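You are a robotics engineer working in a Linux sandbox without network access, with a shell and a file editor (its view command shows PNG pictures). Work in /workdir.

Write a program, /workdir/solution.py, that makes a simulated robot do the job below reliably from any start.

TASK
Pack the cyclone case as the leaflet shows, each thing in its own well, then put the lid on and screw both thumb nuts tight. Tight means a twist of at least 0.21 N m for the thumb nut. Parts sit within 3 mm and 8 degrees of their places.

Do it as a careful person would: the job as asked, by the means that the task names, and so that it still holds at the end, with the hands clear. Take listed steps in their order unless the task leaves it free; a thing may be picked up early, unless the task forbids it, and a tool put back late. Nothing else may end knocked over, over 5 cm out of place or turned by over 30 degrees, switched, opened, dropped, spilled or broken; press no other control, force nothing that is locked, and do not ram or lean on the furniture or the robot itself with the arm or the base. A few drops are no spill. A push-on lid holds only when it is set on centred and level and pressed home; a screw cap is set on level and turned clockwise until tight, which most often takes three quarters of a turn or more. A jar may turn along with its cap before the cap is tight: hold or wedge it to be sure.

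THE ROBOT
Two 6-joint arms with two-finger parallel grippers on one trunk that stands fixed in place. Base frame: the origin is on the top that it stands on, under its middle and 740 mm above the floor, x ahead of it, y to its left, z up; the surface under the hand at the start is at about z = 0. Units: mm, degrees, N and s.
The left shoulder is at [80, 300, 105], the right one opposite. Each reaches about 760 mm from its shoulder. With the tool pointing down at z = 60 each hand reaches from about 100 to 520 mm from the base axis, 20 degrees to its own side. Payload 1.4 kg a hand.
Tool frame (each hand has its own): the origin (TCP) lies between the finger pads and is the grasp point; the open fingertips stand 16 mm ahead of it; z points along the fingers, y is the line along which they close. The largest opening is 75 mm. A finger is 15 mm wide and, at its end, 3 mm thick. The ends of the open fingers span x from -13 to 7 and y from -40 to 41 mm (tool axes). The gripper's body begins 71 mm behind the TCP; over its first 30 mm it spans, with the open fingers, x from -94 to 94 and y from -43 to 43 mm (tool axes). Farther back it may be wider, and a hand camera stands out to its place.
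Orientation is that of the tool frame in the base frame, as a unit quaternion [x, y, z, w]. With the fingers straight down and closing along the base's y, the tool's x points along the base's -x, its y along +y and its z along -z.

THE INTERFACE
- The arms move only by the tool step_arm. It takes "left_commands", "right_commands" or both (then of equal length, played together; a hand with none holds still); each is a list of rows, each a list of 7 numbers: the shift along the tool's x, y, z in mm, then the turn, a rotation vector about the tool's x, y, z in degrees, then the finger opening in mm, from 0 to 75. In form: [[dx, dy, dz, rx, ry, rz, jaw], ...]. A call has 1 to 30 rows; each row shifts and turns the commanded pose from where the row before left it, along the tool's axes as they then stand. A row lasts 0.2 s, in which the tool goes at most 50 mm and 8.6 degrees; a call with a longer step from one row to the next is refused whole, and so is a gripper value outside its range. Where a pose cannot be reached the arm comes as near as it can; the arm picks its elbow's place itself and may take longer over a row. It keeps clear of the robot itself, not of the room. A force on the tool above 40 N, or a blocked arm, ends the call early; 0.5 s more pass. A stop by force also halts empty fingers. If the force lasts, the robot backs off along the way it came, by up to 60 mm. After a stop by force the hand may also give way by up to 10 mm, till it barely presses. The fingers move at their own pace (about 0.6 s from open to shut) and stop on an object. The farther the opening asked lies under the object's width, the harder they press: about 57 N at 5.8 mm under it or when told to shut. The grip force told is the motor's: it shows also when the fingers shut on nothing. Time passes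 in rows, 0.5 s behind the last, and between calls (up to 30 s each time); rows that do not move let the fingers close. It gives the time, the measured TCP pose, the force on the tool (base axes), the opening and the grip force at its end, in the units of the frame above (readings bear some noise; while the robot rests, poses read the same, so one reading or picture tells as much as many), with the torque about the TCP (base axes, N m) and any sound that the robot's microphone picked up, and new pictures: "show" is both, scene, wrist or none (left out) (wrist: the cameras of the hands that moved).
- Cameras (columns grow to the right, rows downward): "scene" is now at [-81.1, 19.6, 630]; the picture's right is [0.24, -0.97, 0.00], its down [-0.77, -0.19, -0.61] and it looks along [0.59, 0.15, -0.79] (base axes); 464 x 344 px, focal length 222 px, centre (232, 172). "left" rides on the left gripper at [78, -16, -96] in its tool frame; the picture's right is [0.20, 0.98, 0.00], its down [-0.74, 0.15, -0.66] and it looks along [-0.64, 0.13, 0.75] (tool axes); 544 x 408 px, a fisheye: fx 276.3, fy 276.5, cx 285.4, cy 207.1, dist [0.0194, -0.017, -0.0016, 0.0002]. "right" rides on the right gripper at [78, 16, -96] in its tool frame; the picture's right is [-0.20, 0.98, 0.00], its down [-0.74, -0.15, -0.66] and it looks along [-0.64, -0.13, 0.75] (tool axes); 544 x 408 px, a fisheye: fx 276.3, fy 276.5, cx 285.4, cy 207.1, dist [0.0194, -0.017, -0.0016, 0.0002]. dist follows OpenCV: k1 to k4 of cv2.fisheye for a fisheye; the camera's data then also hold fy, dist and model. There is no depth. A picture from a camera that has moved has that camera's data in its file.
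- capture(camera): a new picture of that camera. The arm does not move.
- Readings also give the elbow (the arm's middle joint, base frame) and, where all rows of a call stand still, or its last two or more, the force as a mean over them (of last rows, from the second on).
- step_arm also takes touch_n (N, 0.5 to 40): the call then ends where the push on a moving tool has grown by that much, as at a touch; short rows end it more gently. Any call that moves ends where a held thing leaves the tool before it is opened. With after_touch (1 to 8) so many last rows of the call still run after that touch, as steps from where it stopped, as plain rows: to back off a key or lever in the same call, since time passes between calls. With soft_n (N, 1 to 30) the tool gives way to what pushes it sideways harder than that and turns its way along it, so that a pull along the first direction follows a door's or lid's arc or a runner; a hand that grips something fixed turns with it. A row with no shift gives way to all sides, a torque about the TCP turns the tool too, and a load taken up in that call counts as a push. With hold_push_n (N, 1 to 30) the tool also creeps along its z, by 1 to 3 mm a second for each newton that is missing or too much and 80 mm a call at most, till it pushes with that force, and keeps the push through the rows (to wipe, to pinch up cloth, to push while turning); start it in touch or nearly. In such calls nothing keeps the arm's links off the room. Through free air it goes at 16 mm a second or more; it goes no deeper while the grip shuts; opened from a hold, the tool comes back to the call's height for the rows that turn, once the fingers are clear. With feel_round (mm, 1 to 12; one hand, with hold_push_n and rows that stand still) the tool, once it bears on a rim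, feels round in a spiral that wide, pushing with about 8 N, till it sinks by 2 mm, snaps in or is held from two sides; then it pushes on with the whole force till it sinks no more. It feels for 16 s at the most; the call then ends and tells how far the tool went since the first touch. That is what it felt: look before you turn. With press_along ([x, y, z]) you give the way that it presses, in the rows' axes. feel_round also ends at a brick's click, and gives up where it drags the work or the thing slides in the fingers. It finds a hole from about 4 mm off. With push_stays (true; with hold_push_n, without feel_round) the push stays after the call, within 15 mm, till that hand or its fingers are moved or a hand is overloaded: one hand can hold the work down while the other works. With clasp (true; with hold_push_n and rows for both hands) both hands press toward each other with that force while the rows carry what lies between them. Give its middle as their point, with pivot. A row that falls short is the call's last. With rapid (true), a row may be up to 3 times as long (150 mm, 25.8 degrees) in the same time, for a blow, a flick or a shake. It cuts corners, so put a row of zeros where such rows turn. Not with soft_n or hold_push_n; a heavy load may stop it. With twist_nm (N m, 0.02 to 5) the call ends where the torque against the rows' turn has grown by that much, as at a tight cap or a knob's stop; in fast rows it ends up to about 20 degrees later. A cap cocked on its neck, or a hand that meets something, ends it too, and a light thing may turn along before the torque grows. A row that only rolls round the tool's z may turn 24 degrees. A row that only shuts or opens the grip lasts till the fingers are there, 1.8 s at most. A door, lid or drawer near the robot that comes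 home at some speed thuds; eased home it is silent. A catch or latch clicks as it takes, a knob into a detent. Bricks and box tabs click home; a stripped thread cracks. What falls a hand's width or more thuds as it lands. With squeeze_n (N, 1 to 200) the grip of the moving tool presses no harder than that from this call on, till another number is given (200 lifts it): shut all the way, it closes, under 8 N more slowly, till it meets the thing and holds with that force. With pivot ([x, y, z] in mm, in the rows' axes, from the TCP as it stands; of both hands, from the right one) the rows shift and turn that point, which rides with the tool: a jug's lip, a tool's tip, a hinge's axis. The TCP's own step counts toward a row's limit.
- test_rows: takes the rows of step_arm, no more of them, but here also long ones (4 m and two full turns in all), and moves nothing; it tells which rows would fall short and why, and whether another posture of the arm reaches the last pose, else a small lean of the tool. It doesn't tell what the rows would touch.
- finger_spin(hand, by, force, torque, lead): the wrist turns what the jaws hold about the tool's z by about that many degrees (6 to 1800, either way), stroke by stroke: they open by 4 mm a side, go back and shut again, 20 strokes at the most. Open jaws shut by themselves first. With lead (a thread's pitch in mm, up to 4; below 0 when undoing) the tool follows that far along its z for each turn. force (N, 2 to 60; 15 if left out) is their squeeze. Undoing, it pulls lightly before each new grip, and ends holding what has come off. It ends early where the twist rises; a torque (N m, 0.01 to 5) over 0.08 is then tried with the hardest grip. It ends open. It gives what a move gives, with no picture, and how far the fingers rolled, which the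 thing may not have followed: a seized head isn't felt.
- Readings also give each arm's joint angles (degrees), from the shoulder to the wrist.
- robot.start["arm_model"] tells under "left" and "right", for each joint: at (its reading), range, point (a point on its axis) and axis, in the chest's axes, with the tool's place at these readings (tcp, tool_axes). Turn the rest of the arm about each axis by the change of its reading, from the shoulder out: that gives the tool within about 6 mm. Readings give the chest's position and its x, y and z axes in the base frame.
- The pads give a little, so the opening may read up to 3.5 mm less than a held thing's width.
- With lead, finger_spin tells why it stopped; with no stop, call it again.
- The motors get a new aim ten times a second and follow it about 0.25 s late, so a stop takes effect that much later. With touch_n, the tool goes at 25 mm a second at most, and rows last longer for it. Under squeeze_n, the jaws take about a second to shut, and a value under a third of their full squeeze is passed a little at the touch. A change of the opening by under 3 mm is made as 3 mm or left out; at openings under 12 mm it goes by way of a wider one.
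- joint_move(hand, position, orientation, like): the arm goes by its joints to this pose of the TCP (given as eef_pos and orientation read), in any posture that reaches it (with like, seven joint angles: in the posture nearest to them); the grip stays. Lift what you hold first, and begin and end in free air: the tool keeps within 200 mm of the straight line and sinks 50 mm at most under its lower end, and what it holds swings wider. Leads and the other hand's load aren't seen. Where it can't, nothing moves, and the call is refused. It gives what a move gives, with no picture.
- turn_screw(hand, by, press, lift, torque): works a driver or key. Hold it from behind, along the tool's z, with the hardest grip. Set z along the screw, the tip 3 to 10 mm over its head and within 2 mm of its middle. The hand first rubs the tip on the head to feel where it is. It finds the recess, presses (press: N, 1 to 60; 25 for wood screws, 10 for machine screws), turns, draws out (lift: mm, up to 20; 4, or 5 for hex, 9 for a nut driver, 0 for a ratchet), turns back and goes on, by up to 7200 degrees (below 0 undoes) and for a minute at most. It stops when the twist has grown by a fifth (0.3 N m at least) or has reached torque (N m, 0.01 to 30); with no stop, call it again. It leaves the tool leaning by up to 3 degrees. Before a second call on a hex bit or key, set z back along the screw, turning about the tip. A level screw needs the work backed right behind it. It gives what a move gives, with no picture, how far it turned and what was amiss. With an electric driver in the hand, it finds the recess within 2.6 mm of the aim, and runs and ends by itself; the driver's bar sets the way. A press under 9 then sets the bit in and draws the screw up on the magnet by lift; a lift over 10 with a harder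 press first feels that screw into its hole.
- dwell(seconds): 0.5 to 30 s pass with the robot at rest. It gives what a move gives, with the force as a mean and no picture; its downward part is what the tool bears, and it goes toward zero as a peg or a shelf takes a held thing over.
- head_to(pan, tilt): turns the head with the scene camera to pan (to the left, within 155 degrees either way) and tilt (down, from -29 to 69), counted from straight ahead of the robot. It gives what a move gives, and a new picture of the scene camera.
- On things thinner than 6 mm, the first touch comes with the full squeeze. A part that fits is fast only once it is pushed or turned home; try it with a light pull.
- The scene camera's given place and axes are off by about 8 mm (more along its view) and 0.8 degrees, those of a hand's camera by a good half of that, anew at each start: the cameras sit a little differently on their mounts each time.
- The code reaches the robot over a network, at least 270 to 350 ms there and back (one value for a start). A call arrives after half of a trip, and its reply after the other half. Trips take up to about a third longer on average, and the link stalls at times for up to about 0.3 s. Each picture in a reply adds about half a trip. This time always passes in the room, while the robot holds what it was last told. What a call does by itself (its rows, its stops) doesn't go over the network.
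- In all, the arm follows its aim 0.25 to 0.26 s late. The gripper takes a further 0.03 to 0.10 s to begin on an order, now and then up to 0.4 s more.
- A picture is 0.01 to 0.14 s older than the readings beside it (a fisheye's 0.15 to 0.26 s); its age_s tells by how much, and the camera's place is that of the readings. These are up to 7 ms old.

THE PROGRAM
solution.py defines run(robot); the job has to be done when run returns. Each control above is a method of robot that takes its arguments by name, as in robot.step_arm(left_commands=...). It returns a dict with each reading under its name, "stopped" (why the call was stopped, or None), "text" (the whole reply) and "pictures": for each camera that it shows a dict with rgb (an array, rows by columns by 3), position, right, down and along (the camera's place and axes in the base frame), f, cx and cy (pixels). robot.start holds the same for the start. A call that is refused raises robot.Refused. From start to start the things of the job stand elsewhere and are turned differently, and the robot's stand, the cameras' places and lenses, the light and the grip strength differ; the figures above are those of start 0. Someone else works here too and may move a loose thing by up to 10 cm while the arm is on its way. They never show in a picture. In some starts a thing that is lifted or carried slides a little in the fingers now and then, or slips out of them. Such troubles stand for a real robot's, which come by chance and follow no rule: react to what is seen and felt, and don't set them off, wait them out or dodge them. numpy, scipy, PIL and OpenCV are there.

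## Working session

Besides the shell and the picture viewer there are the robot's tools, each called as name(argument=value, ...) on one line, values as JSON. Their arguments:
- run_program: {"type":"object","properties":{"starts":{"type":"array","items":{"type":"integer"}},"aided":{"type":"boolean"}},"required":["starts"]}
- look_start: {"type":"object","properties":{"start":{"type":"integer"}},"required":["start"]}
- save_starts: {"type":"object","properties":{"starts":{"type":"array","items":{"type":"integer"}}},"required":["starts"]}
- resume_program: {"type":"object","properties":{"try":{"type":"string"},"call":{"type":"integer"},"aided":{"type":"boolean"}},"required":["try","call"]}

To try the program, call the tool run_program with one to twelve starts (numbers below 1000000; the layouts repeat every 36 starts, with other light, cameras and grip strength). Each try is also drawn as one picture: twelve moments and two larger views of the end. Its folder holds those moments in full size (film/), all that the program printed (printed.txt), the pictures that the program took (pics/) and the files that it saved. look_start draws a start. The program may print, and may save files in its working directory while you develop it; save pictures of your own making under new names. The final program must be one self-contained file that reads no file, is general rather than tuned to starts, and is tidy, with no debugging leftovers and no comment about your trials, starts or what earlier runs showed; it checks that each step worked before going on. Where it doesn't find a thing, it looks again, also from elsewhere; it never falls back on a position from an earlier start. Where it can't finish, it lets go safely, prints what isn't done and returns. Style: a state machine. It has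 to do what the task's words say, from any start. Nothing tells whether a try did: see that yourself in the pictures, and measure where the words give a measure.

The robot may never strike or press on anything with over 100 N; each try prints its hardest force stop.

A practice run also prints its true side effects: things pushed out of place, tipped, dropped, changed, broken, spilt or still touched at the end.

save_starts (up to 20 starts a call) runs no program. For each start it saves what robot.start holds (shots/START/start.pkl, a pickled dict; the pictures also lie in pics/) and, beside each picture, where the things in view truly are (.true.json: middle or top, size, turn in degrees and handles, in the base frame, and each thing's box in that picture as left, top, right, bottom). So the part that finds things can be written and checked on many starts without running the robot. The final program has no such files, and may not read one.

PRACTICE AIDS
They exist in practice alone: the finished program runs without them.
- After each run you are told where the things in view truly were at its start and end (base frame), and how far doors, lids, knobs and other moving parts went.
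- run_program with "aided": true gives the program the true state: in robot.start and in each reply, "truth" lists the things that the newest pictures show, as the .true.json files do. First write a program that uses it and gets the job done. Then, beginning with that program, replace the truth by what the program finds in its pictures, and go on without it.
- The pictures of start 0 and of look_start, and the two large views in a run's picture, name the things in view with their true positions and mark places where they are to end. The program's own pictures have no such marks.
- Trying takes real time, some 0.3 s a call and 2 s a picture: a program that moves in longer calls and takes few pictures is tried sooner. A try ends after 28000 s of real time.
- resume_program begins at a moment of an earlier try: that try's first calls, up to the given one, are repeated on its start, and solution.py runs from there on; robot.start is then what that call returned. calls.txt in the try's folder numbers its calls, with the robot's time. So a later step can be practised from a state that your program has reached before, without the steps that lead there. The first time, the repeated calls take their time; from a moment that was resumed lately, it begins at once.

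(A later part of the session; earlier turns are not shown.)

```bash
cd /workdir; cat src/e_job.py
```

```text
# ---------------------------------------------------------------- the job

THINGS = [kind for kind in KINDS if kind not in ("case", "leaflet")]
PARK = {"left": np.array([70.0, -20, 5, 80, 0, 0]), "right": np.array([-70.0, -20, 5, 80, 0, 0])}
TABLE_SPOTS = np.stack(np.meshgrid(np.arange(-480, 461, 40), np.arange(-220, 221, 40), 25), -1).reshape(-1, 3)
MAX_STATES, MAX_SETBACKS, MAX_ROUNDS = 700, 7, 4
TIGHT = 0.21


class Setback(Exception):
    """A move didn't come off."""


class Job:
    """The state machine: each state is a method that returns the next one, or None at the end."""

    def __init__(self, robot):
        self.robot, self.world = robot, World(robot.start)
        self.arms = {hand: Arm(robot, self.world, hand) for hand in HANDS}
        self.arm, self.plan, self.station = self.arms["left"], None, None
        self.packed, self.tight, self.inspected = {}, set(), False
        self.setbacks, self.eyes = Counter(), []
        self.unseen, self.round = np.ones(len(TABLE_SPOTS), bool), 0
        self.state = self.find_case

    def run(self):
        for _ in range(MAX_STATES):
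            self.step()
            if not self.state:
                return
        self.finish()

    def step(self):
        try:
            self.state = self.state()
        except (Setback, self.robot.Refused) as setback:
            print(f"{self.state.__name__}: {setback}")
            self.setbacks[self.plan and self.plan.body] += 1
            self.state = self.recover

    # ---- what is known

    def held(self):
        return next((b for b in self.world.bodies if b.status == "held"), None)

    def missing(self):
        """The kinds of which too few have been seen twice."""
        return [kind for kind in ["case", *THINGS]
                if sum(b.sightings > 1 for b in self.world.present(kind)) < KINDS[kind].count]

    def seated(self, body, seat):
        """Whether a body sits in a seat."""
        if body.kind != seat.kind or body.status not in ("loose", "packed"):
            return False
        pose, period = inv(seat_pose(self.world, seat)) @ body.pose(), KINDS[body.kind].period
        off = apply(pose, body.shape.middle[None])[0] - body.shape.middle
        return (norm(off[:2]) < 4 and abs(off[2]) < (10 if seat.kind == "nut" else 5) and between(pose[:3, 2], Z) < 10
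                and (not period or abs(wrap(heading(pose[:3, 0]), period)) < 10))

    def take_stock(self):
        """Notes what sits in which seat, and forgets surplus things that were hardly seen."""
        world = self.world
        for seat in SEATS:
            body = next((b for b in world.present() if self.seated(b, seat)), None)
            if body and body.status == "loose":
                pose = seat_pose(world, seat)
                if seat.kind in ("lid", "nut"):
                    body.hand_over(world.case, shift(*body.middle()))
                else:
                    pose = pose @ turn(2, 180 * (pose[:3, 0] @ body.pose()[:3, 0] < 0))
                    body.put(world.case, pose @ shift(z=12), pose, SEATED)
                body.status, body.slop = "packed", ASKEW / 2
            if body:
                self.packed[seat] = body
            elif seat in self.packed and self.packed.pop(seat).status == "packed":
                self.inspected = False
        for body in world.present():
            if body.status == "packed" and body not in self.packed.values():
                body.lay(body.pose(), ASKEW)
        for kind in THINGS:
            ranked = sorted(world.present(kind), key=lambda b: (b.status == "loose", -b.sightings))
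            for body in ranked[KINDS[kind].count:] if kind not in self.missing() else ():
                if body.sightings < 3 or body.sightings < ranked[KINDS[kind].count - 1].sightings / 2:
                    body.status = "lost"

    def open_seats(self):
        """The empty seats of the first step that isn't done."""
        return next(filter(None, ([seat for seat in step if seat not in self.packed] for step in STEPS)), [])

    # ---- moves

    def use(self, hand):
        """Parks the other arm."""
        other = self.arms[HANDS[hand == "left"]]
        if norm(other.angles() - PARK[other.hand]) > 20:
            self.travel(other, PARK[other.hand])
        self.arm = self.arms[hand]
        return self.arm

    def travel(self, arm, q):
        """Takes an arm through the air to joint angles."""
        body = self.held()
        load = apply(inv(arm.pose()) @ body.pose(), CLOUDS[body.kind]) if body and arm is self.arm else None
        path = Room(self.world, arm.hand, load=load).route(arm.angles(), q, arm.reading("width"))
        if path is None:
            raise Setback("no clear way")
        if not arm.follow(path):
            raise Setback(arm.reply["stopped"] or "out of reach")

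    def reach(self, goal, tolerance, tries=2, **options):
        """Brings a frame on the tool along a straight line to a pose; tells whether it is within a tolerance."""
        tip = options.get("tip", EYE)
        for _ in range(tries):
            if not self.arm.straight(goal, **options):
                raise Setback(self.arm.reply["stopped"] or "out of reach")
            if norm(self.arm.miss(goal, tip)[3:] * (1, 1, 0.5)) < tolerance:
                return True
        return False

    def withdraw(self):
        """Lifts the hand from its station to the standoff."""
        start = self.arm.pose()
        if not self.arm.straight(shift(z=self.station.rise) @ start, shift(*self.station.lift) @ start, step=25):
            raise Setback(self.arm.reply["stopped"] or "out of reach")

    def look(self, kinds=()):
        """Takes a picture with the working hand, and looks in it for what is missing."""
        missing = self.missing()
        lost = [b.kind for b in self.world.bodies if b.status == "lost" and b in self.setbacks]
        view = self.arm.look(list(dict.fromkeys([*kinds, *missing])), [k for k in missing if k in lost or self.round > 1])
        self.mark_seen(view)
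        return view

    def mark_seen(self, view):
        spots = apply(self.world.case.pose(), TABLE_SPOTS)
        eye, local = place(view.camera), apply(inv(view.camera), spots)
        pixels, depth = view.lens.pixels(local), front(self.world.render(self.arm.hand)[2])[0]
        self.unseen &= ~(view.lens.inside(pixels, 45) & (norm(local) < np.minimum(370, depth[view.lens.index(pixels)[1]] + 25))
                         & (between(eye - spots, Z) < 55))

    def go_look(self, target, hands=HANDS, distances=(260, 330, 400), shun=()):
        """Brings a hand's camera over a point; tells whether one could get there."""
        for hand in sorted(hands, key=lambda h: norm(BASE[h] - target) - 80 * (h == self.arm.hand)):
            room = Room(self.world, hand)
            room.other_arm = []
            for distance in distances:
                for q in viewpoints(room, target, distance, 75, self.arms[hand].angles(), shun)[:40:13]:
                    arm = self.use(hand)
                    path = Room(self.world, hand).route(arm.angles(), q, 75)
                    if path is not None:
                        arm.jaw = 75
                        if not arm.follow(path):
                            raise Setback(arm.reply["stopped"] or "out of reach")
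                        return True
        return False

    # ---- states: finding things

    def find_case(self):
        world, pictures = self.world, self.robot.start["pictures"]
        for hand in HANDS:
            world.observe(hand, pictures[hand])
        picture = pictures["scene"]
        for pan, tilt in ((0, 55), (25, 50), (-25, 50), (10, 40), (55, 45), (-55, 45), (10, 60)):
            view = world.observe("scene", picture, ["case"])
            if world.present("case"):
                world.find_leaflet("scene", view)
                return self.calibrate
            picture = self.robot.head_to(pan=pan, tilt=tilt)["pictures"]["scene"]
        return None

    def calibrate(self):
        """Each hand's camera looks at the case, which tells the errors of its arm."""
        for hand, side in zip(HANDS, (-1, 1)):
            eyes = []
            for x, y, distance in ((0, 0, 330), (70 * side, -70, 260)):
                if self.go_look(apply(self.world.case.pose(), np.array([[x, y, 20.0]]))[0], [hand], distance + np.arange(0, 200, 50), eyes):
                    view = self.look() if eyes else self.arm.look()
                    eyes.append(place(view.camera))
        return self.survey

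    def survey(self):
        """Looks at doubtful things and unseen parts of the table till nothing is missing."""
        world = self.world
        self.take_stock()
        missing = self.missing()
        if not missing:
            world.floor, self.eyes, self.round = 0.0, [], 0
            return self.choose
        spots = apply(world.case.pose(), TABLE_SPOTS)
        doubtful = [b for b in world.present(*missing) if b.sightings < 2]
        if doubtful:
            target = min((b.middle() for b in doubtful), key=lambda p: norm(p - place(self.arm.pose())))
        elif self.unseen.any():
            hints = [b.middle() for b in world.bodies if b.status == "lost" and b.kind in missing and b.sightings > 1]
            near = np.min([norm(spots - hint) for hint in hints], 0) / 60 if hints else norm(spots - place(self.arm.pose())) / 500
            crowd = (norm(spots[:, None] - spots[self.unseen]) < 130).sum(1)
            target = spots[np.argmax(self.unseen * crowd * np.exp(-near))]
        else:
            self.unseen[:], self.round = True, self.round + 1
            return self.survey if self.round < MAX_ROUNDS else self.finish
        if self.go_look(target, shun=[eye for eye in self.eyes if norm((eye - target)[:2]) < 250]):
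            self.eyes.append(place(self.look().camera))
        self.unseen &= norm(spots - target) > 50
        for body in doubtful:
            if body.sightings < 2 and norm(body.middle() - target) < 30:
                body.status = "lost"
        return self.survey

    def choose(self):
        """Plans the next move of the leaflet's first step that isn't done."""
        self.take_stock()
        if self.missing():
            self.unseen[:] = True
            return self.survey
        seats = self.open_seats()
        if not self.inspected and (not seats or seats[0] not in WELLS):
            return self.inspect
        if not seats:
            return self.finish
        bodies = [b for b in self.world.present(*(seat.kind for seat in seats))
                  if b.status == "loose" and self.setbacks[b] < MAX_SETBACKS]
        self.plan = plan_step(self.world, bodies, seats, self.setbacks)
        if self.plan:
            return self.approach
        for body in bodies:
            self.setbacks[body] += 2
            if self.go_look(body.middle(), shun=[place(self.world.camera[self.arm.hand].pose())]):
                self.look(THINGS)
        return self.choose if bodies else self.finish

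    def inspect(self):
        """Looks into the case from two sides."""
        for x in pm(60):
            if self.go_look(apply(self.world.case.pose(), np.array([[x, 0, 50.0]]))[0]):
                self.look()
        self.take_stock()
        self.inspected = True
        return self.choose

    # ---- states: picking

    def approach(self):
        """Goes to the standoff over a thing, and then lower, as long as the pictures show it where it was."""
        body, station = self.plan.body, self.plan.pick
        world, self.station = self.world, station
        planned, arm = body.pose(), self.use(station.hand)
        arm.jaw = station.opening
        self.travel(arm, leaning(world, arm.hand, shift(*station.lift) @ station.pose @ station.hold)[0])
        for height in (min(station.rise, 30), 0):
            self.look()
            pose = body.pose() @ inv(planned) @ station.pose
            moved = untwist(inv(station.pose) @ pose)
            others = Room(world, arm.hand, [body])
            tool = pose @ station.hold
            if (body.status != "loose" or self.missing() or norm(moved[3:]) > 8 or norm(moved[:3]) > 8
                    or min(others.fingers(tool, station.opening), others.rest(inverse(arm.hand, tool)[None])[0]) < 0.3):
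                if not height:
                    self.reach(shift(*station.lift) @ station.pose @ station.hold, 10, 1)
                return self.choose
            if not (body.fit and body.fit.good) and self.setbacks[body] < 2:
                raise Setback(f"the {body.kind} doesn't show clearly")
            if not self.reach(shift(z=height) @ tool, 2.5 if height else 2, 1 if height else 2) and norm(arm.miss(shift(z=height) @ tool)[3:]) > 6:
                raise Setback(f"the hand didn't get to the {body.kind}")
        if norm(untwist(inv(pose) @ body.pose())[:3]) > 10 and not body.round:
            body.lay(pose, ASKEW / 2)
        return self.grip

    def grip(self):
        arm, body = self.arm, self.plan.body
        arm.set_jaw(0, squeeze_n=KINDS[body.kind].squeeze)
        width = arm.reading("width")
        if min(abs(width + 1.5 - hold[2]) for hold in KINDS[body.kind].holds) > 5:
            arm.set_jaw(self.station.opening)
            raise Setback(f"the fingers shut to {width} mm on the {body.kind}")
        self.world.grasp(arm.hand, body)
        self.gripped = width
        arm.weigh(4.0 if body.kind == "lid" else 1.5)
        return self.lift

    def check_grip(self):
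        if self.arm.reading("width") < self.gripped - 5:
            raise Setback(f"the {self.plan.body.kind} has slipped out")

    def lift(self):
        self.withdraw()
        self.check_grip()
        self.look()
        return self.carry

    # ---- states: putting

    def carry(self):
        """Takes the held thing to the standoff over its seat or, where its grip doesn't suit that, over the table."""
        arm, plan, world = self.arm, self.plan, self.world
        body, hold = plan.body, inv(plan.body.pose()) @ arm.pose()
        holds = Holds(hold[None], np.array([self.gripped + 1.5]), np.zeros(1))
        goals = [(plan.seat, seat_pose(world, plan.seat))] if plan.seat else [(None, plan.goal)] * (plan.goal is not None)
        goals += [(None, shift(*spot) @ turn(2, yaw)) for spot in free_spots(world, body)
                  for yaw in range(0, KINDS[body.kind].period or 1, 30)]
        for seat, goal in goals:
            self.station = stations(world, arm.hand, body, goal, holds, seat)[0]
            if self.station:
                self.plan = plan._replace(seat=seat, goal=None if seat else goal)
                self.spin = inv(goal) @ self.station.pose
                self.travel(arm, leaning(world, arm.hand, shift(*self.station.lift) @ self.station.pose @ hold)[0])
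                self.check_grip()
                self.look()
                if norm(untwist(inv(hold) @ inv(body.pose()) @ arm.pose())[:3]) > 6:
                    return self.carry
                return self.fit if seat else self.set_down
        raise Setback(f"no place for the {body.kind}")

    def lower(self, height, tolerance, tries=1, **options):
        """Brings the held thing over its goal, with its foot at a height."""
        body, seat = self.plan.body, self.plan.seat
        goal = (seat_pose(self.world, seat._replace(z=0)) if seat else self.plan.goal) @ shift(z=height) @ self.spin
        done = self.reach(goal, tolerance, tries, tip=inv(self.arm.pose()) @ body.pose(), spin=0.1 if body.round else 1.0, **options)
        self.check_grip()
        return done

    def foot(self):
        """Where the held thing's foot is, from the middle of its seat on the table's level."""
        return place(inv(seat_pose(self.world, self.plan.seat._replace(z=0))) @ self.plan.body.pose())

    def fit(self):
        """Lines the thing up over its seat, and lowers it gently till it sinks in."""
        body, seat, arm = self.plan.body, self.plan.seat, self.arm
        for attempt in range(6):
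            self.lower(seat.mouth + 7, 1)
            self.look()
            if norm(self.foot()[:2]) > 1.2:
                self.lower(seat.mouth + 5, 1.2, 2)
            self.lower(seat.mouth - 12, 1, free=False, step=10)
            if self.foot()[2] > seat.mouth - 5 and attempt % 3 == 2:
                arm.rows(STILL, hold_push_n=4, feel_round=5, press_along=(-arm.pose()[2, :3]).tolist())
                self.check_grip()
            if self.foot()[2] < seat.mouth - 5:
                return self.sink
            self.world.touch(body, self.world.case, seat.mouth)
        raise Setback(f"the {body.kind} doesn't go into its seat")

    def sink(self):
        seat = self.plan.seat
        for _ in range(3):
            self.lower(seat.z + 1, 1, free=False, step=10)
            if self.foot()[2] < seat.z + 5:
                break
        return self.release

    def set_down(self):
        self.lower(12, 2)
        self.lower(-1, 1, free=False, step=6)
        return self.release

    def release(self):
        """Lets go, lifts the hand and looks at how the thing has come to rest."""
        arm, body, seat = self.arm, self.plan.body, self.plan.seat
        arm.set_jaw(self.station.opening)
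        pose = body.pose()
        pose = seat_pose(self.world, seat) @ self.spin if seat else shift(*place(pose)[:2]) @ turn(2, heading(pose[:3, 0]))
        body.lay(pose, ASKEW / 2 if seat else FLAT)
        self.world.state.blur(self.world.case.slot, NUDGE)
        arm.weigh(0)
        self.withdraw()
        self.look()
        if seat and not self.seated(body, seat):
            raise Setback(f"the {body.kind} doesn't sit in its seat")
        return self.choose

    # ---- states: troubles and the end

    def recover(self):
        """After a setback: lifts the hand, and puts down what it holds or looks for what it has lost."""
        arm, body = self.arm, self.held()
        if sum(self.setbacks.values()) > 5 * MAX_SETBACKS or body and self.setbacks[body] > MAX_SETBACKS + 2:
            return self.finish
        arm.rows(STILL)
        if body and arm.reading("width") < self.gripped - 5:
            body.lay(body.pose())
            body.status, body = "lost", None
            arm.weigh(0)
        low = apply(body.pose(), body.shape.box)[:, 2].min() if body else place(arm.pose())[2] - 25
        if low < 85:
            arm.straight(shift(z=95 - low) @ arm.pose())
        if not body:
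            arm.set_jaw(75)
            self.look()
            return self.choose
        self.look()
        if self.setbacks[body] > 1:
            self.plan = self.plan._replace(seat=None, goal=None)
        return self.carry

    def finish(self):
        """Lets go of anything held on what lies under it, takes the hands clear, and tells what isn't done."""
        for arm in self.arms.values():
            try:
                self.travel(arm, PARK[arm.hand])
            except Setback as setback:
                print(f"The {arm.hand} arm stays where it is: {setback}")
        undone = [seat.kind for seat in SEATS if seat not in self.packed]
        print("Not done: " + ", ".join(undone) if undone else "The case is packed and closed.")


def run(robot):
    Job(robot).run()
```

```bash
cd /workdir; cat src/c_vision.py | head -340
```

```text
# ---------------------------------------------------------------- pictures

STRIDE = 3
SIGHT = 280.0
RANDOM = np.random.default_rng(0)


def climb(score, dims, rounds=6, count=100):
    """The best of a brood of vectors that starts as standard normal draws, and its score."""
    brood = np.vstack([np.zeros(dims), RANDOM.normal(size=(3 * count, dims))])
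    for _ in range(rounds):
        scores = score(brood)
        elite = brood[np.argsort(-scores)[:count // 8]]
        a, b, c = elite[RANDOM.integers(len(elite), size=(3, count))]
        brood = np.vstack([elite, a + 0.6 * (b - c) + RANDOM.normal(0, 0.02, a.shape)])
    return brood[0], scores.max()


class Lens:
    """A camera's projection and the colour that the table has in it."""

    def __init__(self, picture):
        self.height, self.width = picture["rgb"].shape[:2]
        self.focal = np.array([picture["f"], picture.get("fy", picture["f"])])
        self.centre = np.array([picture["cx"], picture["cy"]])
        self.angles = np.linspace(0, 1.55, 800)
        self.radii = np.tan(self.angles)
        if "dist" in picture:
            self.radii = self.angles * np.polyval([*picture["dist"][::-1], 1], self.angles ** 2)
        cells = np.stack(np.meshgrid(np.arange(1, self.width + 1, STRIDE), np.arange(1, self.height + 1, STRIDE)), -1)
        self.rows, self.columns = cells.shape[:2]
        self.cells = cells.reshape(-1, 2)
        self.grid = self.rays(self.cells)
        self.white = None

    def pixels(self, points):
        out = np.hypot(points[..., 0], points[..., 1]) + 1e-9
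        scale = np.interp(np.arctan2(out, points[..., 2]), self.angles, self.radii) / out
        return points[..., :2] * scale[..., None] * self.focal + self.centre

    def rays(self, pixels):
        flat = (pixels - self.centre) / self.focal
        angle = np.interp(norm(flat), self.radii, self.angles)[..., None]
        return np.concatenate([unit(flat) * np.sin(angle), np.cos(angle)], -1)

    def inside(self, pixels, margin=0):
        u, v = pixels[..., 0], pixels[..., 1]
        return ((u >= margin) & (u <= self.width - 1 - margin) & (v >= margin) & (v <= self.height - 1 - margin)
                & ((u - self.centre[0]) ** 2 + (v - self.centre[1]) ** 2 < (292 - margin) ** 2))

    def index(self, pixels):
        """Flat pixel and cell numbers."""
        u = np.clip(pixels[..., 0] + 0.5, 0, self.width - 1).astype(int)
        v = np.clip(pixels[..., 1] + 0.5, 0, self.height - 1).astype(int)
        return v * self.width + u, v // STRIDE * self.columns + u // STRIDE

    def balance(self, rgb):
        """Takes the table's colour from the commonest light, greenish shade of a picture."""
        rgb = rgb[::2, ::2].reshape(-1, 3) + 1.0
        tint = np.log(rgb[:, [0, 2]] / rgb[:, [1]])
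        green = (tint[:, 0] < -0.02) & (tint[:, 0] > -0.6) & (abs(tint[:, 1] + 0.08) < 0.25) & (rgb[:, 1] > 60)
        if green.mean() > 0.05:
            near = norm(tint - np.median(tint[green], 0)) < 0.06
            self.white = np.median(rgb[green & near], 0) if (green & near).any() else self.white


class View:
    """One picture, with the log-likelihood of every paint at each of its pixels."""

    def __init__(self, lens, picture, mount):
        self.lens, self.mount = lens, mount
        self.rgb = cv2.GaussianBlur(np.float32(picture["rgb"]), (0, 0), 0.7)
        if lens.white is None:
            lens.balance(self.rgb)
        white = np.float32(TABLE_RGB if lens.white is None else lens.white)
        colour = np.log(self.rgb.reshape(-1, 3) / white + np.float32(0.08)).T
        terms = np.vstack([colour, colour[[0, 1, 2, 0, 0, 1]] * colour[[0, 1, 2, 1, 2, 2]]])
        self.like = np.zeros((UNKNOWN + 1, colour.shape[1]), np.float32)
        for row, (mean, triangle, stray) in zip(self.like, COLOURS.values()):
            mean, root = np.array(mean), np.zeros((3, 3))
            root[np.tril_indices(3)] = triangle
            k = np.linalg.inv(root @ root.T)
            weights = np.float32([*(k @ mean), *(-np.diag(k) / 2), -k[0, 1], -k[0, 2], -k[1, 2]])
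            level = (np.log(np.linalg.det(k)) - mean @ k @ mean) / 2 - 2
            np.maximum(weights @ terms + np.float32(level), np.float32(np.log(stray)), out=row)

    @property
    def camera(self):
        return self.mount.pose()

    def gain(self, paint, other, pixel):
        """How much better one paint explains the pixels than another."""
        return np.clip(self.like[paint, pixel] - self.like[other, pixel], -4, 4)

    def match(self, shape, poses, behind, density=1):
        """Summed gain and visible area (px) of a shape at some poses."""
        points, normals, paints, area = shape.skin(density * int(60 + min(shape.radius ** 2 / 15, 900)))
        poses = inv(self.camera) @ poses
        points = apply(poses, points)
        far = norm(points)
        facing = -np.sum(points * (normals @ np.swapaxes(poses[..., :3, :3], -1, -2)), -1)
        pixels = self.lens.pixels(points)
        pixel, cell = self.lens.index(pixels)
        depth, paint = behind
        shown = (facing > 0) & self.lens.inside(pixels) & (far < depth[cell] + 3)
        weight = shown * facing / far ** 3 * area * self.lens.focal.prod()
        return np.sum(weight * self.gain(paints, paint[cell], pixel), -1), weight.sum(-1)

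    def find_edges(self, pixels, normals, paints, reach):
        """Offsets along the normals to the steps between two paints; NaN where there is none."""
        steps = np.arange(-reach - 2, reach + 2.1, 0.5)
        lines = np.float32(pixels[:, None] + normals[:, None] * steps[:, None])
        aside = np.float32(normals[:, None, ::-1] * (1, -1))
        profile = sum(cv2.remap(self.rgb, lines + k * aside, None, cv2.INTER_LINEAR) for k in (-1, 0, 1)) / 3
        slope = norm(profile[:, 4:] - profile[:, :-4]) / 2
        side = np.clip(self.gain(paints[:, :1], paints[:, 1:], self.lens.index(lines)[0]), -2, 2)
        contrast = side[:, :-8] - side[:, 8:]
        left, peak, right = slope[:, 1:-3], slope[:, 2:-2], slope[:, 3:-1]
        merit = np.log(peak + 1e-3) + 0.5 * contrast - (steps[4:-4] / reach) ** 2
        merit[(peak < left) | (peak <= right) | (peak < 2.5) | (contrast < 0.7)] = -np.inf
        best = np.arange(len(merit)), merit.argmax(1)
        fine = (right - left)[best] / np.maximum((2 * peak - left - right)[best], 1e-6) / 4
        return np.where(np.isfinite(merit[best]), steps[4:-4][best[1]] + fine, np.nan)

    def marks(self, parts, count, reach):
        """For the first so many parts: points on their visible edges, the normals, and where the picture has them."""
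        lens, camera = self.lens, self.camera
        owner, local, points, ahead = [], [], [], []
        for k, (shape, pose) in enumerate(parts[:count]):
            T = inv(camera) @ pose
            p, along = shape.outline(place(inv(T)), np.clip(shape.radius / norm(place(T)) / 7, 3 / lens.focal[0], 6 / lens.focal[0]))
            owner, local = owner + [np.full(len(p), k)], local + [p]
            points, ahead = points + [apply(T, p)], ahead + [apply(T, p + 0.1 * along)]
        owner, local, points, ahead = (np.concatenate(a) for a in (owner, local, points, ahead))
        pixels = lens.pixels(points)
        normals = unit(lens.pixels(ahead) - pixels)[:, ::-1] * (1, -1)
        i = np.flatnonzero(lens.inside(pixels, reach + 4))
        probes = pixels[i, None] + normals[i, None] * np.array([-2.5, -1, 0, 1, 2.5])[:, None]
        depth, paint = (a.reshape(-1, 5) for a in front(cast(parts, camera, lens.rays(probes).reshape(-1, 3))))
        clean = ((depth[:, 2] > norm(points[i]) - 0.5) & (paint[:, 1] != paint[:, 3])
                 & (paint[:, 0] == paint[:, 1]) & (paint[:, 3] == paint[:, 4]))
        i, paint = i[clean], paint[clean]
        offsets = self.find_edges(pixels[i], normals[i], paint[:, [1, 3]], reach) if len(i) else np.zeros(0)
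        found = pixels[i] + normals[i] * offsets[:, None]
        return [(local[i][own], normals[i][own], found[own]) for k in range(count) for own in [owner[i] == k]]

    def tug(self, camera, pose, marks, reach):
        """Stiffness and force with which the marks draw a thing, and how many of them agree with it."""
        local, normals, found = (a[np.isfinite(marks[2][:, 0])] for a in marks)
        points = apply(pose, local)
        pixels = self.lens.pixels(apply(inv(camera), points + np.vstack([np.zeros(3), 0.01 * np.eye(3)])[:, None]))
        miss = np.sum((found - pixels[0]) * normals, 1)
        slope = np.sum((pixels[1:] - pixels[0]) * normals, 2).T / 0.01
        wrench = np.hstack([np.cross(points, slope), slope])
        weight = 1 / (1 + (miss / (0.3 * reach)) ** 2) / (0.5 ** 2 * max(1, len(miss) / 40))
        return wrench.T * weight @ wrench, wrench.T @ (weight * miss), np.exp(-miss ** 2 / 2).sum()

    def rate(self, shape, pose, others, behind):
        camera = self.camera
        marks = self.marks([(shape, pose), *others], 1, 2)[0]
        return Fit(pose, *self.match(shape, pose, behind, 3), self.tug(camera, pose, marks, 2)[2], len(marks[0]))

    def search(self, shape, pivot, pose, sigma, behind):
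        """The pose, loose about a pivot, at which a shape's paints explain most."""
        free, offset = np.flatnonzero(sigma > 0.5), inv(pivot) @ pose

        def poses(z):
            v = np.zeros(z.shape[:-1] + (6,))
            v[..., free] = z * sigma[free]
            return pivot @ twist(v) @ offset

        z, gain = climb(lambda z: self.match(shape, poses(z), behind)[0], len(free), 2 + len(free), 24 * len(free))
        return poses(z), gain

    def settle(self, shape, pivot, pose, sigma, others):
        """The pose, loose about a pivot, at which a shape's edges fit best."""
        camera, offset, v = self.camera, inv(pivot) @ pose, np.zeros(6)
        spring = 1 / (sigma + 1e-3) ** 2
        for reach in (5, 3):
            marks = self.marks([(shape, pose), *others], 1, reach)[0]
            for _ in range(3):
                stiffness, force, _ = self.tug(camera, pose, marks, reach)
                screws = adjoint(pivot @ twist(v))
                v += np.linalg.solve(screws.T @ stiffness @ screws + np.diag(spring), screws.T @ force - spring * v)
                pose = pivot @ twist(v) @ offset
        return pose


class Fit(namedtuple("Fit", "pose gain area support marks")):
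    """How a thing at a pose agrees with a picture: by colour over its area, and by edges at its marks."""

    @property
    def merit(self):
        return self.gain / 60 + self.support - 0.4 * self.marks

    @property
    def good(self):
        colour, edges = self.gain / max(self.area, 1), self.support / max(self.marks, 1)
        return self.support > 7 and colour > 0.3 and edges > 0.5 and colour + 4 * edges > 3.4


def cast(parts, camera, rays):
    """Depth and paint that each (shape, pose) shows along camera rays; the table comes last."""
    depth = np.full((len(parts) + 1, len(rays)), np.inf, np.float32)
    paint = np.full(depth.shape, TABLE, np.uint8)
    for k, (shape, pose) in enumerate(parts):
        T = inv(pose) @ camera
        i = rays_near(apply(inv(T), shape.middle[None])[0], shape.radius, np.zeros(3), rays)
        if len(i):
            depth[k, i], paint[k, i] = shape.hit(place(T), rays[i] @ T[:3, :3].T)
    depth[-1] = (camera[2, 3] + 5) / np.maximum(-rays @ camera[2, :3], 1e-3)
    return depth, paint


def front(layers, without=None):
    """Depth and paint of the nearest layer."""
    depth, paint = layers if without is None else (np.delete(a, without, 0) for a in layers)
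    nearest = depth.argmin(0), np.arange(depth.shape[1])
    return depth[nearest], paint[nearest]


# ---------------------------------------------------------------- the filter
# Six unknowns belong to each frame: a rotation vector and a shift, or an arm's joint errors.

JOINT_ERROR = np.full(6, 2.0)
SAG = np.array([0.4, 0.4, 0.4, 1.3, 1.3, 1.3])
MOUNT_ERROR = np.array([0.5, 0.5, 0.5, 3.5, 3.5, 3.5])
HEAD_ERROR = np.array([0.8, 0.8, 0.8, 6.0, 6.0, 10.0])
FLAT = np.array([0.05, 0.05, 8.0, 7.0, 7.0, 0.1])
ASKEW = np.array([10.0, 10.0, 8.0, 7.0, 7.0, 9.0])
SLID = np.array([0.4, 10.0, 0.4, 4.0, 0.2, 4.0])
SEATED = np.array([1.0, 1.0, 0.5, 0.4, 0.4, 0.3])
NUDGE = np.array([0.0, 0.0, 0.1, 0.3, 0.3, 0.0])
PAD = 6.0
FIXED = np.full(6, 0.01)
READING = np.array([0.06, 0.06, 0.06, 0.05, 0.05, 0.05])


def adjoint(T):
    """Maps a twist in the frame T to spin (radians) and shift at the origin of the base frame."""
    spin = np.radians(T[:3, :3])
    return np.block([[spin, np.zeros((3, 3))], [np.cross(place(T), spin.T).T, T[:3, :3]]])


class Filter:
    def __init__(self):
        self.x, self.cov = np.zeros(0), np.zeros((0, 0))

    def new_slot(self):
        self.x, self.cov = np.pad(self.x, (0, 6)), np.pad(self.cov, (0, 6))
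        return slice(len(self.x) - 6, len(self.x))

    def fade(self, slot, keep, sigma):
        """Keeps a share of what is known about a slot and makes up the rest with noise."""
        self.x[slot] *= keep
        self.cov[slot] *= keep
        self.cov[:, slot] *= keep
        self.blur(slot, np.sqrt(1 - keep ** 2) * sigma)

    def blur(self, slot, sigma):
        self.cov[slot, slot] += np.diag(np.square(sigma))

    def measure(self, rows, misses, noise):
        """Takes in that rows @ (change of the unknowns) should come to the misses; noise is a covariance's root."""
        gain = np.linalg.solve(rows @ self.cov @ rows.T + noise @ noise.T, rows @ self.cov).T
        self.x += gain @ misses
        self.cov -= gain @ rows @ self.cov


class Frame:
    """The pose parent @ anchor @ (twist of the unknowns) @ offset."""

    def __init__(self, state, parent, anchor, sigma):
        self.state, self.slot = state, state.new_slot()
        self.parent, self.anchor, self.offset = parent, anchor, EYE
        state.blur(self.slot, sigma)

    def pivot(self):
        return (self.parent.pose() if self.parent else EYE) @ self.anchor @ twist(self.state.x[self.slot])

    def pose(self):
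        return self.pivot() @ self.offset

    def screws(self):
        """How the frame moves with each unknown of the filter."""
        screws = self.parent.screws() if self.parent else np.zeros((6, len(self.state.x)))
        screws[:, self.slot] = adjoint(self.pivot())
        return screws

    def put(self, parent, pivot, pose, sigma):
        """Starts anew at a pose, loose about the pivot's axes."""
        self.parent, self.offset = parent, inv(pivot) @ pose
        self.anchor = inv(parent.pose()) @ pivot if parent else pivot
        self.state.fade(self.slot, 0.0, sigma)

    def hand_over(self, parent, pivot):
        """Rides with another parent from now on, and keeps what is known of its pose."""
        change = np.eye(len(self.state.x))
        change[self.slot] = np.linalg.solve(adjoint(pivot), self.screws() - (parent.screws() if parent else 0))
        cov = change @ self.state.cov @ change.T
        self.put(parent, pivot, self.pose(), FIXED)
        self.state.cov = cov


class Joints(Frame):
    """An arm's flange, from its joint readings and their errors."""

    def __init__(self, state, hand):
        super().__init__(state, None, EYE, JOINT_ERROR)
        self.hand, self.read = hand, np.zeros(6)

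    def angles(self):
        return self.read + self.state.x[self.slot]

    def pose(self):
        return forward(self.hand, self.angles())

    def screws(self):
        screws = np.zeros((6, len(self.state.x)))
        pose, slope = slopes(self.hand, self.angles())
        screws[:, self.slot] = adjoint(pose) @ slope
        return screws


class Body(Frame):
    """A thing that has been seen; it is loose, held, packed, or lost from sight."""

    def __init__(self, state, kind):
        super().__init__(state, None, EYE, FLAT)
        self.kind, self.shape, self.round = kind, SHAPES[kind], KINDS[kind].period == 0
        self.status, self.slop, self.facing, self.sightings, self.fit = "lost", FLAT, 0.0, 0, None

    def middle(self):
        return apply(self.pose(), self.shape.middle[None])[0]

    def lay(self, pose, slop=FLAT):
        """Starts anew at a pose; slop tells in which ways it may lie otherwise."""
        self.status, self.slop = "loose", slop * (1, 1, not self.round or pose[2, 2] < 0.9, 1, 1, 1)
        self.put(None, shift(*apply(pose, self.shape.middle[None])[0]), pose, self.slop)
```

```bash
cd /workdir; cat src/c_vision.py | tail -n +341
```

```text
class Finger:
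    def __init__(self, tool, side):
        self.tool, self.side, self.width = tool, side, 75.0
        self.kind, self.status, self.shape, self.screws = "finger", "finger", FINGERS[side > 0], tool.screws

    def pose(self):
        return self.tool.pose() @ shift(y=self.side * self.width / 2)


# ---------------------------------------------------------------- the scene

# What rides with a camera shows the same errors in each picture, so it counts for less.
TRUST = {"held": 0.5, "finger": 0.5, "leaflet": 0.2}
UNSEEN_HEIGHT = 85.0


class World:
    """What is known of the things, arms and cameras; it learns from readings and pictures."""

    def __init__(self, start):
        self.state, self.bodies = Filter(), []
        self.joints = {hand: Joints(self.state, hand) for hand in HANDS}
        self.tool = {hand: Frame(self.state, self.joints[hand], EYE, SAG) for hand in HANDS}
        self.camera = {hand: Frame(self.state, self.tool[hand], MOUNT[hand], MOUNT_ERROR) for hand in HANDS}
        self.camera["scene"] = Frame(self.state, None, EYE, HEAD_ERROR)
        self.fingers = {hand: [Finger(self.tool[hand], side) for side in (-1, 1)] for hand in HANDS}
        self.unsighted, self.floor = set(HANDS), UNSEEN_HEIGHT
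        self.lens = {name: Lens(picture) for name, picture in start["pictures"].items()}
        self.read(start)

    def read(self, reply):
        for hand in HANDS:
            pose, slope = slopes(hand, joints_of(reply, hand))
            miss = untwist(inv(pose) @ tool_of(reply, hand)) / READING
            slope = slope / READING[:, None]
            angles = joints_of(reply, hand) + np.linalg.solve(slope.T @ slope + np.eye(6) / 0.05 ** 2, slope.T @ miss)
            self.state.fade(self.tool[hand].slot, np.exp(-norm(angles - self.joints[hand].read) / 40), SAG)
            self.joints[hand].read = angles
            for finger in self.fingers[hand]:
                finger.width = reply[hand + "_width"]

    def present(self, *kinds):
        return [b for b in self.bodies if b.status != "lost" and (not kinds or b.kind in kinds)]

    @property
    def case(self):
        return next(b for b in self.bodies if b.kind == "case")

    def add(self, kind, pose, slop=FLAT):
        """Lays a thing of this kind at a pose: the nearest lost one, or a new one."""
        lost = [b for b in self.bodies if b.kind == kind and b.status == "lost"]
        body = min(lost, key=lambda b: norm(place(b.pose()) - place(pose))) if lost else Body(self.state, kind)
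        if not lost:
            self.bodies.append(body)
        body.lay(pose, slop)
        body.facing, body.sightings = 0.0, 1
        return body

    def grasp(self, hand, body):
        """The fingers have shut on a body, which centres and squares it between them."""
        pivot, pose = self.tool[hand].pose() @ shift(z=PAD), body.pose()
        across = unit(np.cross(pivot[:3, 1], pose[:3, 2]))
        pivot[:3, :3] = np.c_[across, pivot[:3, 1], np.cross(across, pivot[:3, 1])]
        centre = apply(inv(pose), place(pivot)[None]) * (not body.round, 0, 1)
        body.hand_over(self.tool[hand], pivot)
        body.status, body.slop = "held", SLID
        self.state.blur(body.slot, np.array([3, 0.7, 0 if body.round else 5, 0.5, 5, 0.3]))
        poses = body.anchor @ twist(np.vstack([np.zeros(6), 0.01 * np.eye(6)])) @ body.offset
        misses = np.c_[apply(poses, centre)[:, 0, 1], np.degrees(poses[:, 1, [2, 0]]) * (1, not body.round)]
        rows = np.zeros((3, len(self.state.x)))
        rows[:, body.slot] = (misses[1:] - misses[0]).T / 0.01
        self.state.measure(rows, -misses[0], np.diag([0.4, 0.5, 0.5]))

    def touch(self, body, base, height):
        """A body's foot rests at a height on another body."""
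        foot = place(body.pose())
        row = np.r_[np.cross(foot, Z), Z] @ (body.screws() - base.screws())
        self.state.measure(row[None], np.array([height - (foot - place(base.pose()))[2]]), np.array([[1.0]]))

    def arm_parts(self, hand):
        upper, fore, wrist, _ = links(hand, self.joints[hand].angles())
        tool = self.tool[hand].pose()
        return [(UPPER_ARM, upper), (FOREARM, fore), (WRIST_BLOCK, wrist), (GRIPPER, tool), (STALK[hand], tool)]

    def scenery(self, name, first=None):
        """The bodies to compare with a camera's picture, and all parts that it may show, those first."""
        bodies = self.present() + self.fingers.get(name, [])
        first = bodies if first is None else first
        parts = [(b.shape, b.pose()) for b in first + [b for b in bodies if b not in first]]
        parts += [(POLE_FOOT if name == "scene" else POLE, EYE)]
        for hand in HANDS:
            parts += [(FOOT, shift(*BASE[hand][:2]))] + self.arm_parts(hand)[:4 if hand == name else 5]
            parts += [(f.shape, f.pose()) for f in self.fingers[hand] if hand != name]
        return first, parts

    def render(self, name):
        bodies, parts = self.scenery(name)
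        return bodies, parts, cast(parts, self.camera[name].pose(), self.lens[name].grid)

    def observe(self, name, picture, kinds=(), fallen=()):
        """Learns from a picture; looks in it for new things of some kinds, and for fallen ones."""
        camera = self.camera[name]
        view = View(self.lens[name], picture, camera)
        if name == "scene":
            camera.anchor = shift(*picture["position"])
            camera.anchor[:3, :3] = np.array([picture["right"], picture["down"], picture["along"]]).T
        if name in self.unsighted:
            self.sight_fingers(name, view)
        pull = self.align(name, view, ["loose", "packed"])
        for body in self.review(name, view, ["held"]):
            pull[body.slot] = 0
        self.refine(name, view, None, pull)
        changed = self.review(name, view, ["loose", "packed"]) + self.detect(name, view, kinds, fallen)
        if changed:
            self.refine(name, view, changed, 0)
        return view

    def sight_fingers(self, name, view):
        """Learns how a hand's camera sits, if both fingers stand out clearly."""
        before = self.state.x.copy(), self.state.cov.copy()
        self.unsighted.remove(name)
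        self.refine(name, view, self.fingers[name], self.align(name, view, ["finger"]))
        fingers, parts = self.scenery(name, self.fingers[name])
        if any(view.tug(view.camera, finger.pose(), marks, 2)[2] <= 0.65 * max(len(marks[0]), 20)
               for finger, marks in zip(fingers, view.marks(parts, 2, 2))):
            self.state.x, self.state.cov = before
            self.unsighted.add(name)

    def align(self, name, view, statuses):
        """Shifts the camera till the paints of some bodies fall on their colours; gives the change."""
        lens, camera, pull = view.lens, self.camera[name], np.zeros(len(self.state.x))
        for _ in range(3):
            bodies, _, layers = self.render(name)
            depth, paint = front(layers)
            still = [k for k, b in enumerate(bodies) if b.status in statuses and b.kind != "leaflet"]
            owner = layers[0].argmin(0)
            shown = np.isin(owner, still) & lens.inside(lens.cells)
            if shown.sum() < 30:
                break
            pose = camera.pose()
            shares = np.bincount(owner[shown], minlength=len(bodies))
            screws = sum(bodies[k].screws() * shares[k] / shown.sum() for k in still if shares[k]) - camera.screws()
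            screws = np.linalg.solve(adjoint(pose), screws)
            root = np.linalg.cholesky(screws @ self.state.cov @ screws.T + 1e-6 * np.eye(6)) * 1.3
            points = lens.grid[shown] * depth[shown, None]
            flow = (lens.pixels(apply(twist(root.T * 0.01), points)) - lens.cells[shown]) / 0.01
            spread = np.sqrt(np.mean(np.sum(flow ** 2, (0, 2))))
            if spread < 1.5:
                break
            flat = paint.reshape(lens.rows, lens.columns)
            band = cv2.morphologyEx(flat, cv2.MORPH_GRADIENT, np.ones((3, 3)), iterations=int(2 + spread / 2)).ravel()
            chosen = RANDOM.permutation(np.flatnonzero(band[shown]))[:700]
            cells, paints, flow = lens.cells[shown][chosen], paint[shown][chosen], flow[:, chosen]
            clear = (owner == len(layers[0]) - 1) | np.isin(owner, still)

            def score(z):
                pixels = cells + np.tensordot(z, flow, 1)
                pixel, cell = lens.index(pixels)
                return np.sum(view.gain(paints, TABLE, pixel) * clear[cell] * lens.inside(pixels), 1) / 8 - np.sum(z * z, 1)

            z = climb(score, 6, 9, int(np.clip(12 * spread, 80, 300)))[0]
            change = self.state.cov @ screws.T @ np.linalg.solve(root.T, z) * 1.3 ** 2
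            self.state.x += change
            pull += change
            if np.abs(np.tensordot(z, flow, 1)).max() < 12:
                break
        return pull

    def review(self, name, view, statuses):
        """Follows things that have shifted or face the other way, and drops those that are gone; lists the first."""
        if not any(b.status in statuses for b in self.bodies):
            return []
        bodies, parts, layers = self.render(name)
        changed = []
        for k, body in enumerate(bodies):
            if body.status not in statuses or body.kind == "leaflet":
                continue
            body.fit, whole = None, np.isfinite(layers[0][k]).sum() * STRIDE ** 2
            if whole < 200:
                continue
            behind, others = front(layers, k), parts[:k] + parts[k + 1:]
            old = best = view.rate(body.shape, body.pose(), others, behind)
            if old.area < max(200, 0.25 * whole):
                continue
            pivot = body.pivot() if body.status == "held" else shift(*body.middle())
            for scale, enough in ((0, 1.0 if body.status == "held" else 0.7), (1, 0.7), (2.5, 0.5)):
                if best.good and best.support >= enough * best.marks:
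                    break
                pose = view.search(body.shape, pivot, old.pose, scale * body.slop, behind)[0] if scale else old.pose
                new = view.rate(body.shape, view.settle(body.shape, pivot, pose, body.slop, others), others, behind)
                if new.good and new.merit > max(best.merit, old.merit + 3 + 0.15 * old.marks):
                    best = new
            if KINDS[body.kind].period == 360 and body.status == "loose" and body.facing < 60 and best.pose[2, 2] > 0.9:
                pose = view.search(body.shape, pivot, best.pose @ turn(2, 180), body.slop / 2, behind)[0]
                new = view.rate(body.shape, view.settle(body.shape, pivot, pose, body.slop, others), others, behind)
                body.facing += best.merit - new.merit
                best, body.facing = new if body.facing < 0 else best, abs(body.facing)
            body.fit, body.sightings = best, body.sightings + best.good
            if best is not old:
                body.put(body.parent, pivot, best.pose, body.slop)
                changed.append(body)
            elif old.gain < -0.3 * old.area and old.support < 0.35 * old.marks and body.status != "held":
                body.status = "lost"
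        return changed

    def guesses(self, view, kind, fallen, behind, count=2400):
        """Poses that bring a spot of a kind's telltale paints on a like pixel which nothing known explains."""
        lens, camera, shape = view.lens, view.camera, SHAPES[kind]
        points, normals, paints, _ = shape.skin(400)
        rays, pixel = lens.grid @ camera[:3, :3].T, lens.index(lens.cells)[0]
        sight = SIGHT + 5 * shape.radius
        usable = lens.inside(lens.cells) & (camera[2, 3] - shape.high[2] < -rays[:, 2] * sight)
        lies = np.array(rests(kind)[:None if fallen else 1])
        grounds = [0.0] + [z for seat in WELLS if seat.kind == kind and fallen for z in (0.0, FOAM, seat.z)]
        found = [np.zeros((0, 4, 4))]
        for paint in (PAINT[name] for name in KINDS[kind].telltales):
            odd = np.flatnonzero(usable & (view.gain(paint, behind[1], pixel) > 2) & (view.like[paint, pixel] > -1))
            if len(odd) > 5:
                n = min(count, 30 * len(odd)) * (1 + 3 * fallen)
                cell, sample = RANDOM.choice(odd, n), RANDOM.choice(np.flatnonzero(paints == paint), n)
                ground = RANDOM.choice(grounds, n)
                poses = shift(z=ground) @ turn(2, RANDOM.uniform(0, 360, n)) @ lies[RANDOM.integers(len(lies), size=n)]
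                spot = apply(poses, points[sample, None])[:, 0]
                far = (camera[2, 3] - spot[:, 2]) / np.maximum(-rays[cell, 2], 1e-3)
                poses[:, :3, 3] += place(camera) + rays[cell] * far[:, None] - spot
                facing = np.einsum("nij,nj,ni->n", poses[:, :3, :3], normals[sample], rays[cell]) < 0
                on_case = np.any([b.shape.distance(apply(inv(b.pose()), place(poses) * (1, 1, 0.1))) < 10
                                  for b in self.present("case")] + [np.zeros(n, bool)], 0)
                found.append(poses[facing & (far > 0) & (far < np.minimum(behind[0][cell] + 10, sight)) & (on_case == (ground > 0))])
        return np.vstack(found)

    def candidates(self, view, kind, fallen, behind):
        """The distinct poses at which a kind's paints explain most, each with its slop."""
        shape, period = SHAPES[kind], KINDS[kind].period
        poses = self.guesses(view, kind, fallen, behind)
        if not len(poses):
            return
        gain = np.array([1, 1.5]) @ np.hstack([view.match(shape, part, behind) for part in np.array_split(poses, 1 + len(poses) // 300)])
        middles = apply(poses, shape.middle[None])[:, 0]
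        for _ in range(KINDS[kind].count + 3 + 3 * fallen):
            k = gain.argmax()
            if gain[k] < 300:
                return
            pivot, slop = shift(*middles[k]), ASKEW if apply(poses[k], shape.box)[:, 2].min() > 1 else FLAT
            sigma = np.r_[slop[:2], 15.0 * (period > 0 or poses[k, 2, 2] < 0.9), np.full(2, shape.radius / 5), slop[5]]
            pose, merit = view.search(shape, pivot, poses[k], sigma, behind)
            middle = apply(pose, shape.middle[None])[0]
            if merit > 0:
                yield pose, slop
            if merit > 0 and period == 360:
                yield view.search(shape, shift(*middle), pose @ turn(2, 180), sigma / 2, behind)[0], slop
            alike = (between(poses[:, :3, 2], pose[:3, 2]) < 50) & (norm(middles - middle) < 0.7 * shape.radius)
            gain[alike & ((merit > 0) | (norm(middles - middles[k]) < 0.3 * shape.radius))] = gain[k] = 0

    def detect(self, name, view, kinds, fallen):
        """Adds the things that explain the most of what is still unexplained, best first; lists them."""
        if not kinds:
            return []
        _, parts, layers = self.render(name)
        behind = front(layers)
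        open_view = np.full(len(behind[0]), np.inf), behind[1]
        fits, added = [], []
        for kind in kinds:
            shape = SHAPES[kind]
            for pose, slop in self.candidates(view, kind, kind in fallen, behind):
                pose = view.settle(shape, shift(*apply(pose, shape.middle[None])[0]), pose, slop, parts)
                fits.append((view.rate(shape, pose, parts, behind), kind, slop))
        for fit, kind, slop in sorted(fits, key=lambda f: -f[0].merit):
            shape = SHAPES[kind]
            fit = view.rate(shape, fit.pose, parts, behind) if added and fit.good else fit
            middle = apply(fit.pose, shape.middle[None])
            if (fit.good and fit.area > max(300, 0.45 * view.match(shape, fit.pose, open_view)[1])
                    and view.lens.inside(view.lens.pixels(apply(inv(view.camera), middle)), 5)[0]
                    and min(other.distance(apply(inv(pose), middle))[0] for other, pose in parts) > -4
                    and len(self.present(kind)) < KINDS[kind].count + 2 * (shape.radius < 100)):
                added.append(self.add(kind, fit.pose, slop))
                added[-1].fit = fit
                _, parts, layers = self.render(name)
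                behind = front(layers)
        return added

    def find_leaflet(self, name, view):
        """Looks for the leaflet, which stands behind the case."""
        _, parts, layers = self.render(name)
        shape, pose = SHAPES["leaflet"], self.case.pose() @ LEAFLET_PLACE
        slop = np.array([0.05, 0.05, 2.0, 20.0, 20.0, 0.1])
        for _ in range(2):
            pose = view.settle(shape, pose, view.search(shape, pose, pose, slop, front(layers))[0], slop, parts)
            slop = slop / 2
        self.add("leaflet", pose)

    def refine(self, name, view, bodies, pull):
        """Fits the edges of some bodies, or all, by an iterated Kalman update from a state pulled off its prior."""
        state, prior = self.state, self.state.x - pull
        for reach in (6, 3, 2):
            bodies, parts = self.scenery(name, bodies)
            if not bodies:
                return
            shown = [(b, m) for b, m in zip(bodies, view.marks(parts, len(bodies), reach))
                     if len(m[0]) and not (b.status == "finger" and name in self.unsighted)]
            for _ in range(2):
                info, push = np.zeros(state.cov.shape), np.zeros(len(prior))
                camera, moves = view.camera, view.mount.screws()
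                for body, marks in shown:
                    stiffness, force, _ = view.tug(camera, body.pose(), marks, reach)
                    trust = TRUST.get(body.status, TRUST.get(body.kind, 1.0))
                    screws = (body.screws() - moves) * trust
                    info += screws.T @ stiffness @ screws
                    push += screws.T @ force * trust
                system = np.eye(len(prior)) + state.cov @ info
                state.x = prior + np.linalg.solve(system, state.cov @ (push + info @ (state.x - prior)))
        cov = np.linalg.solve(system, state.cov)
        state.cov = (cov + cov.T) / 2
```

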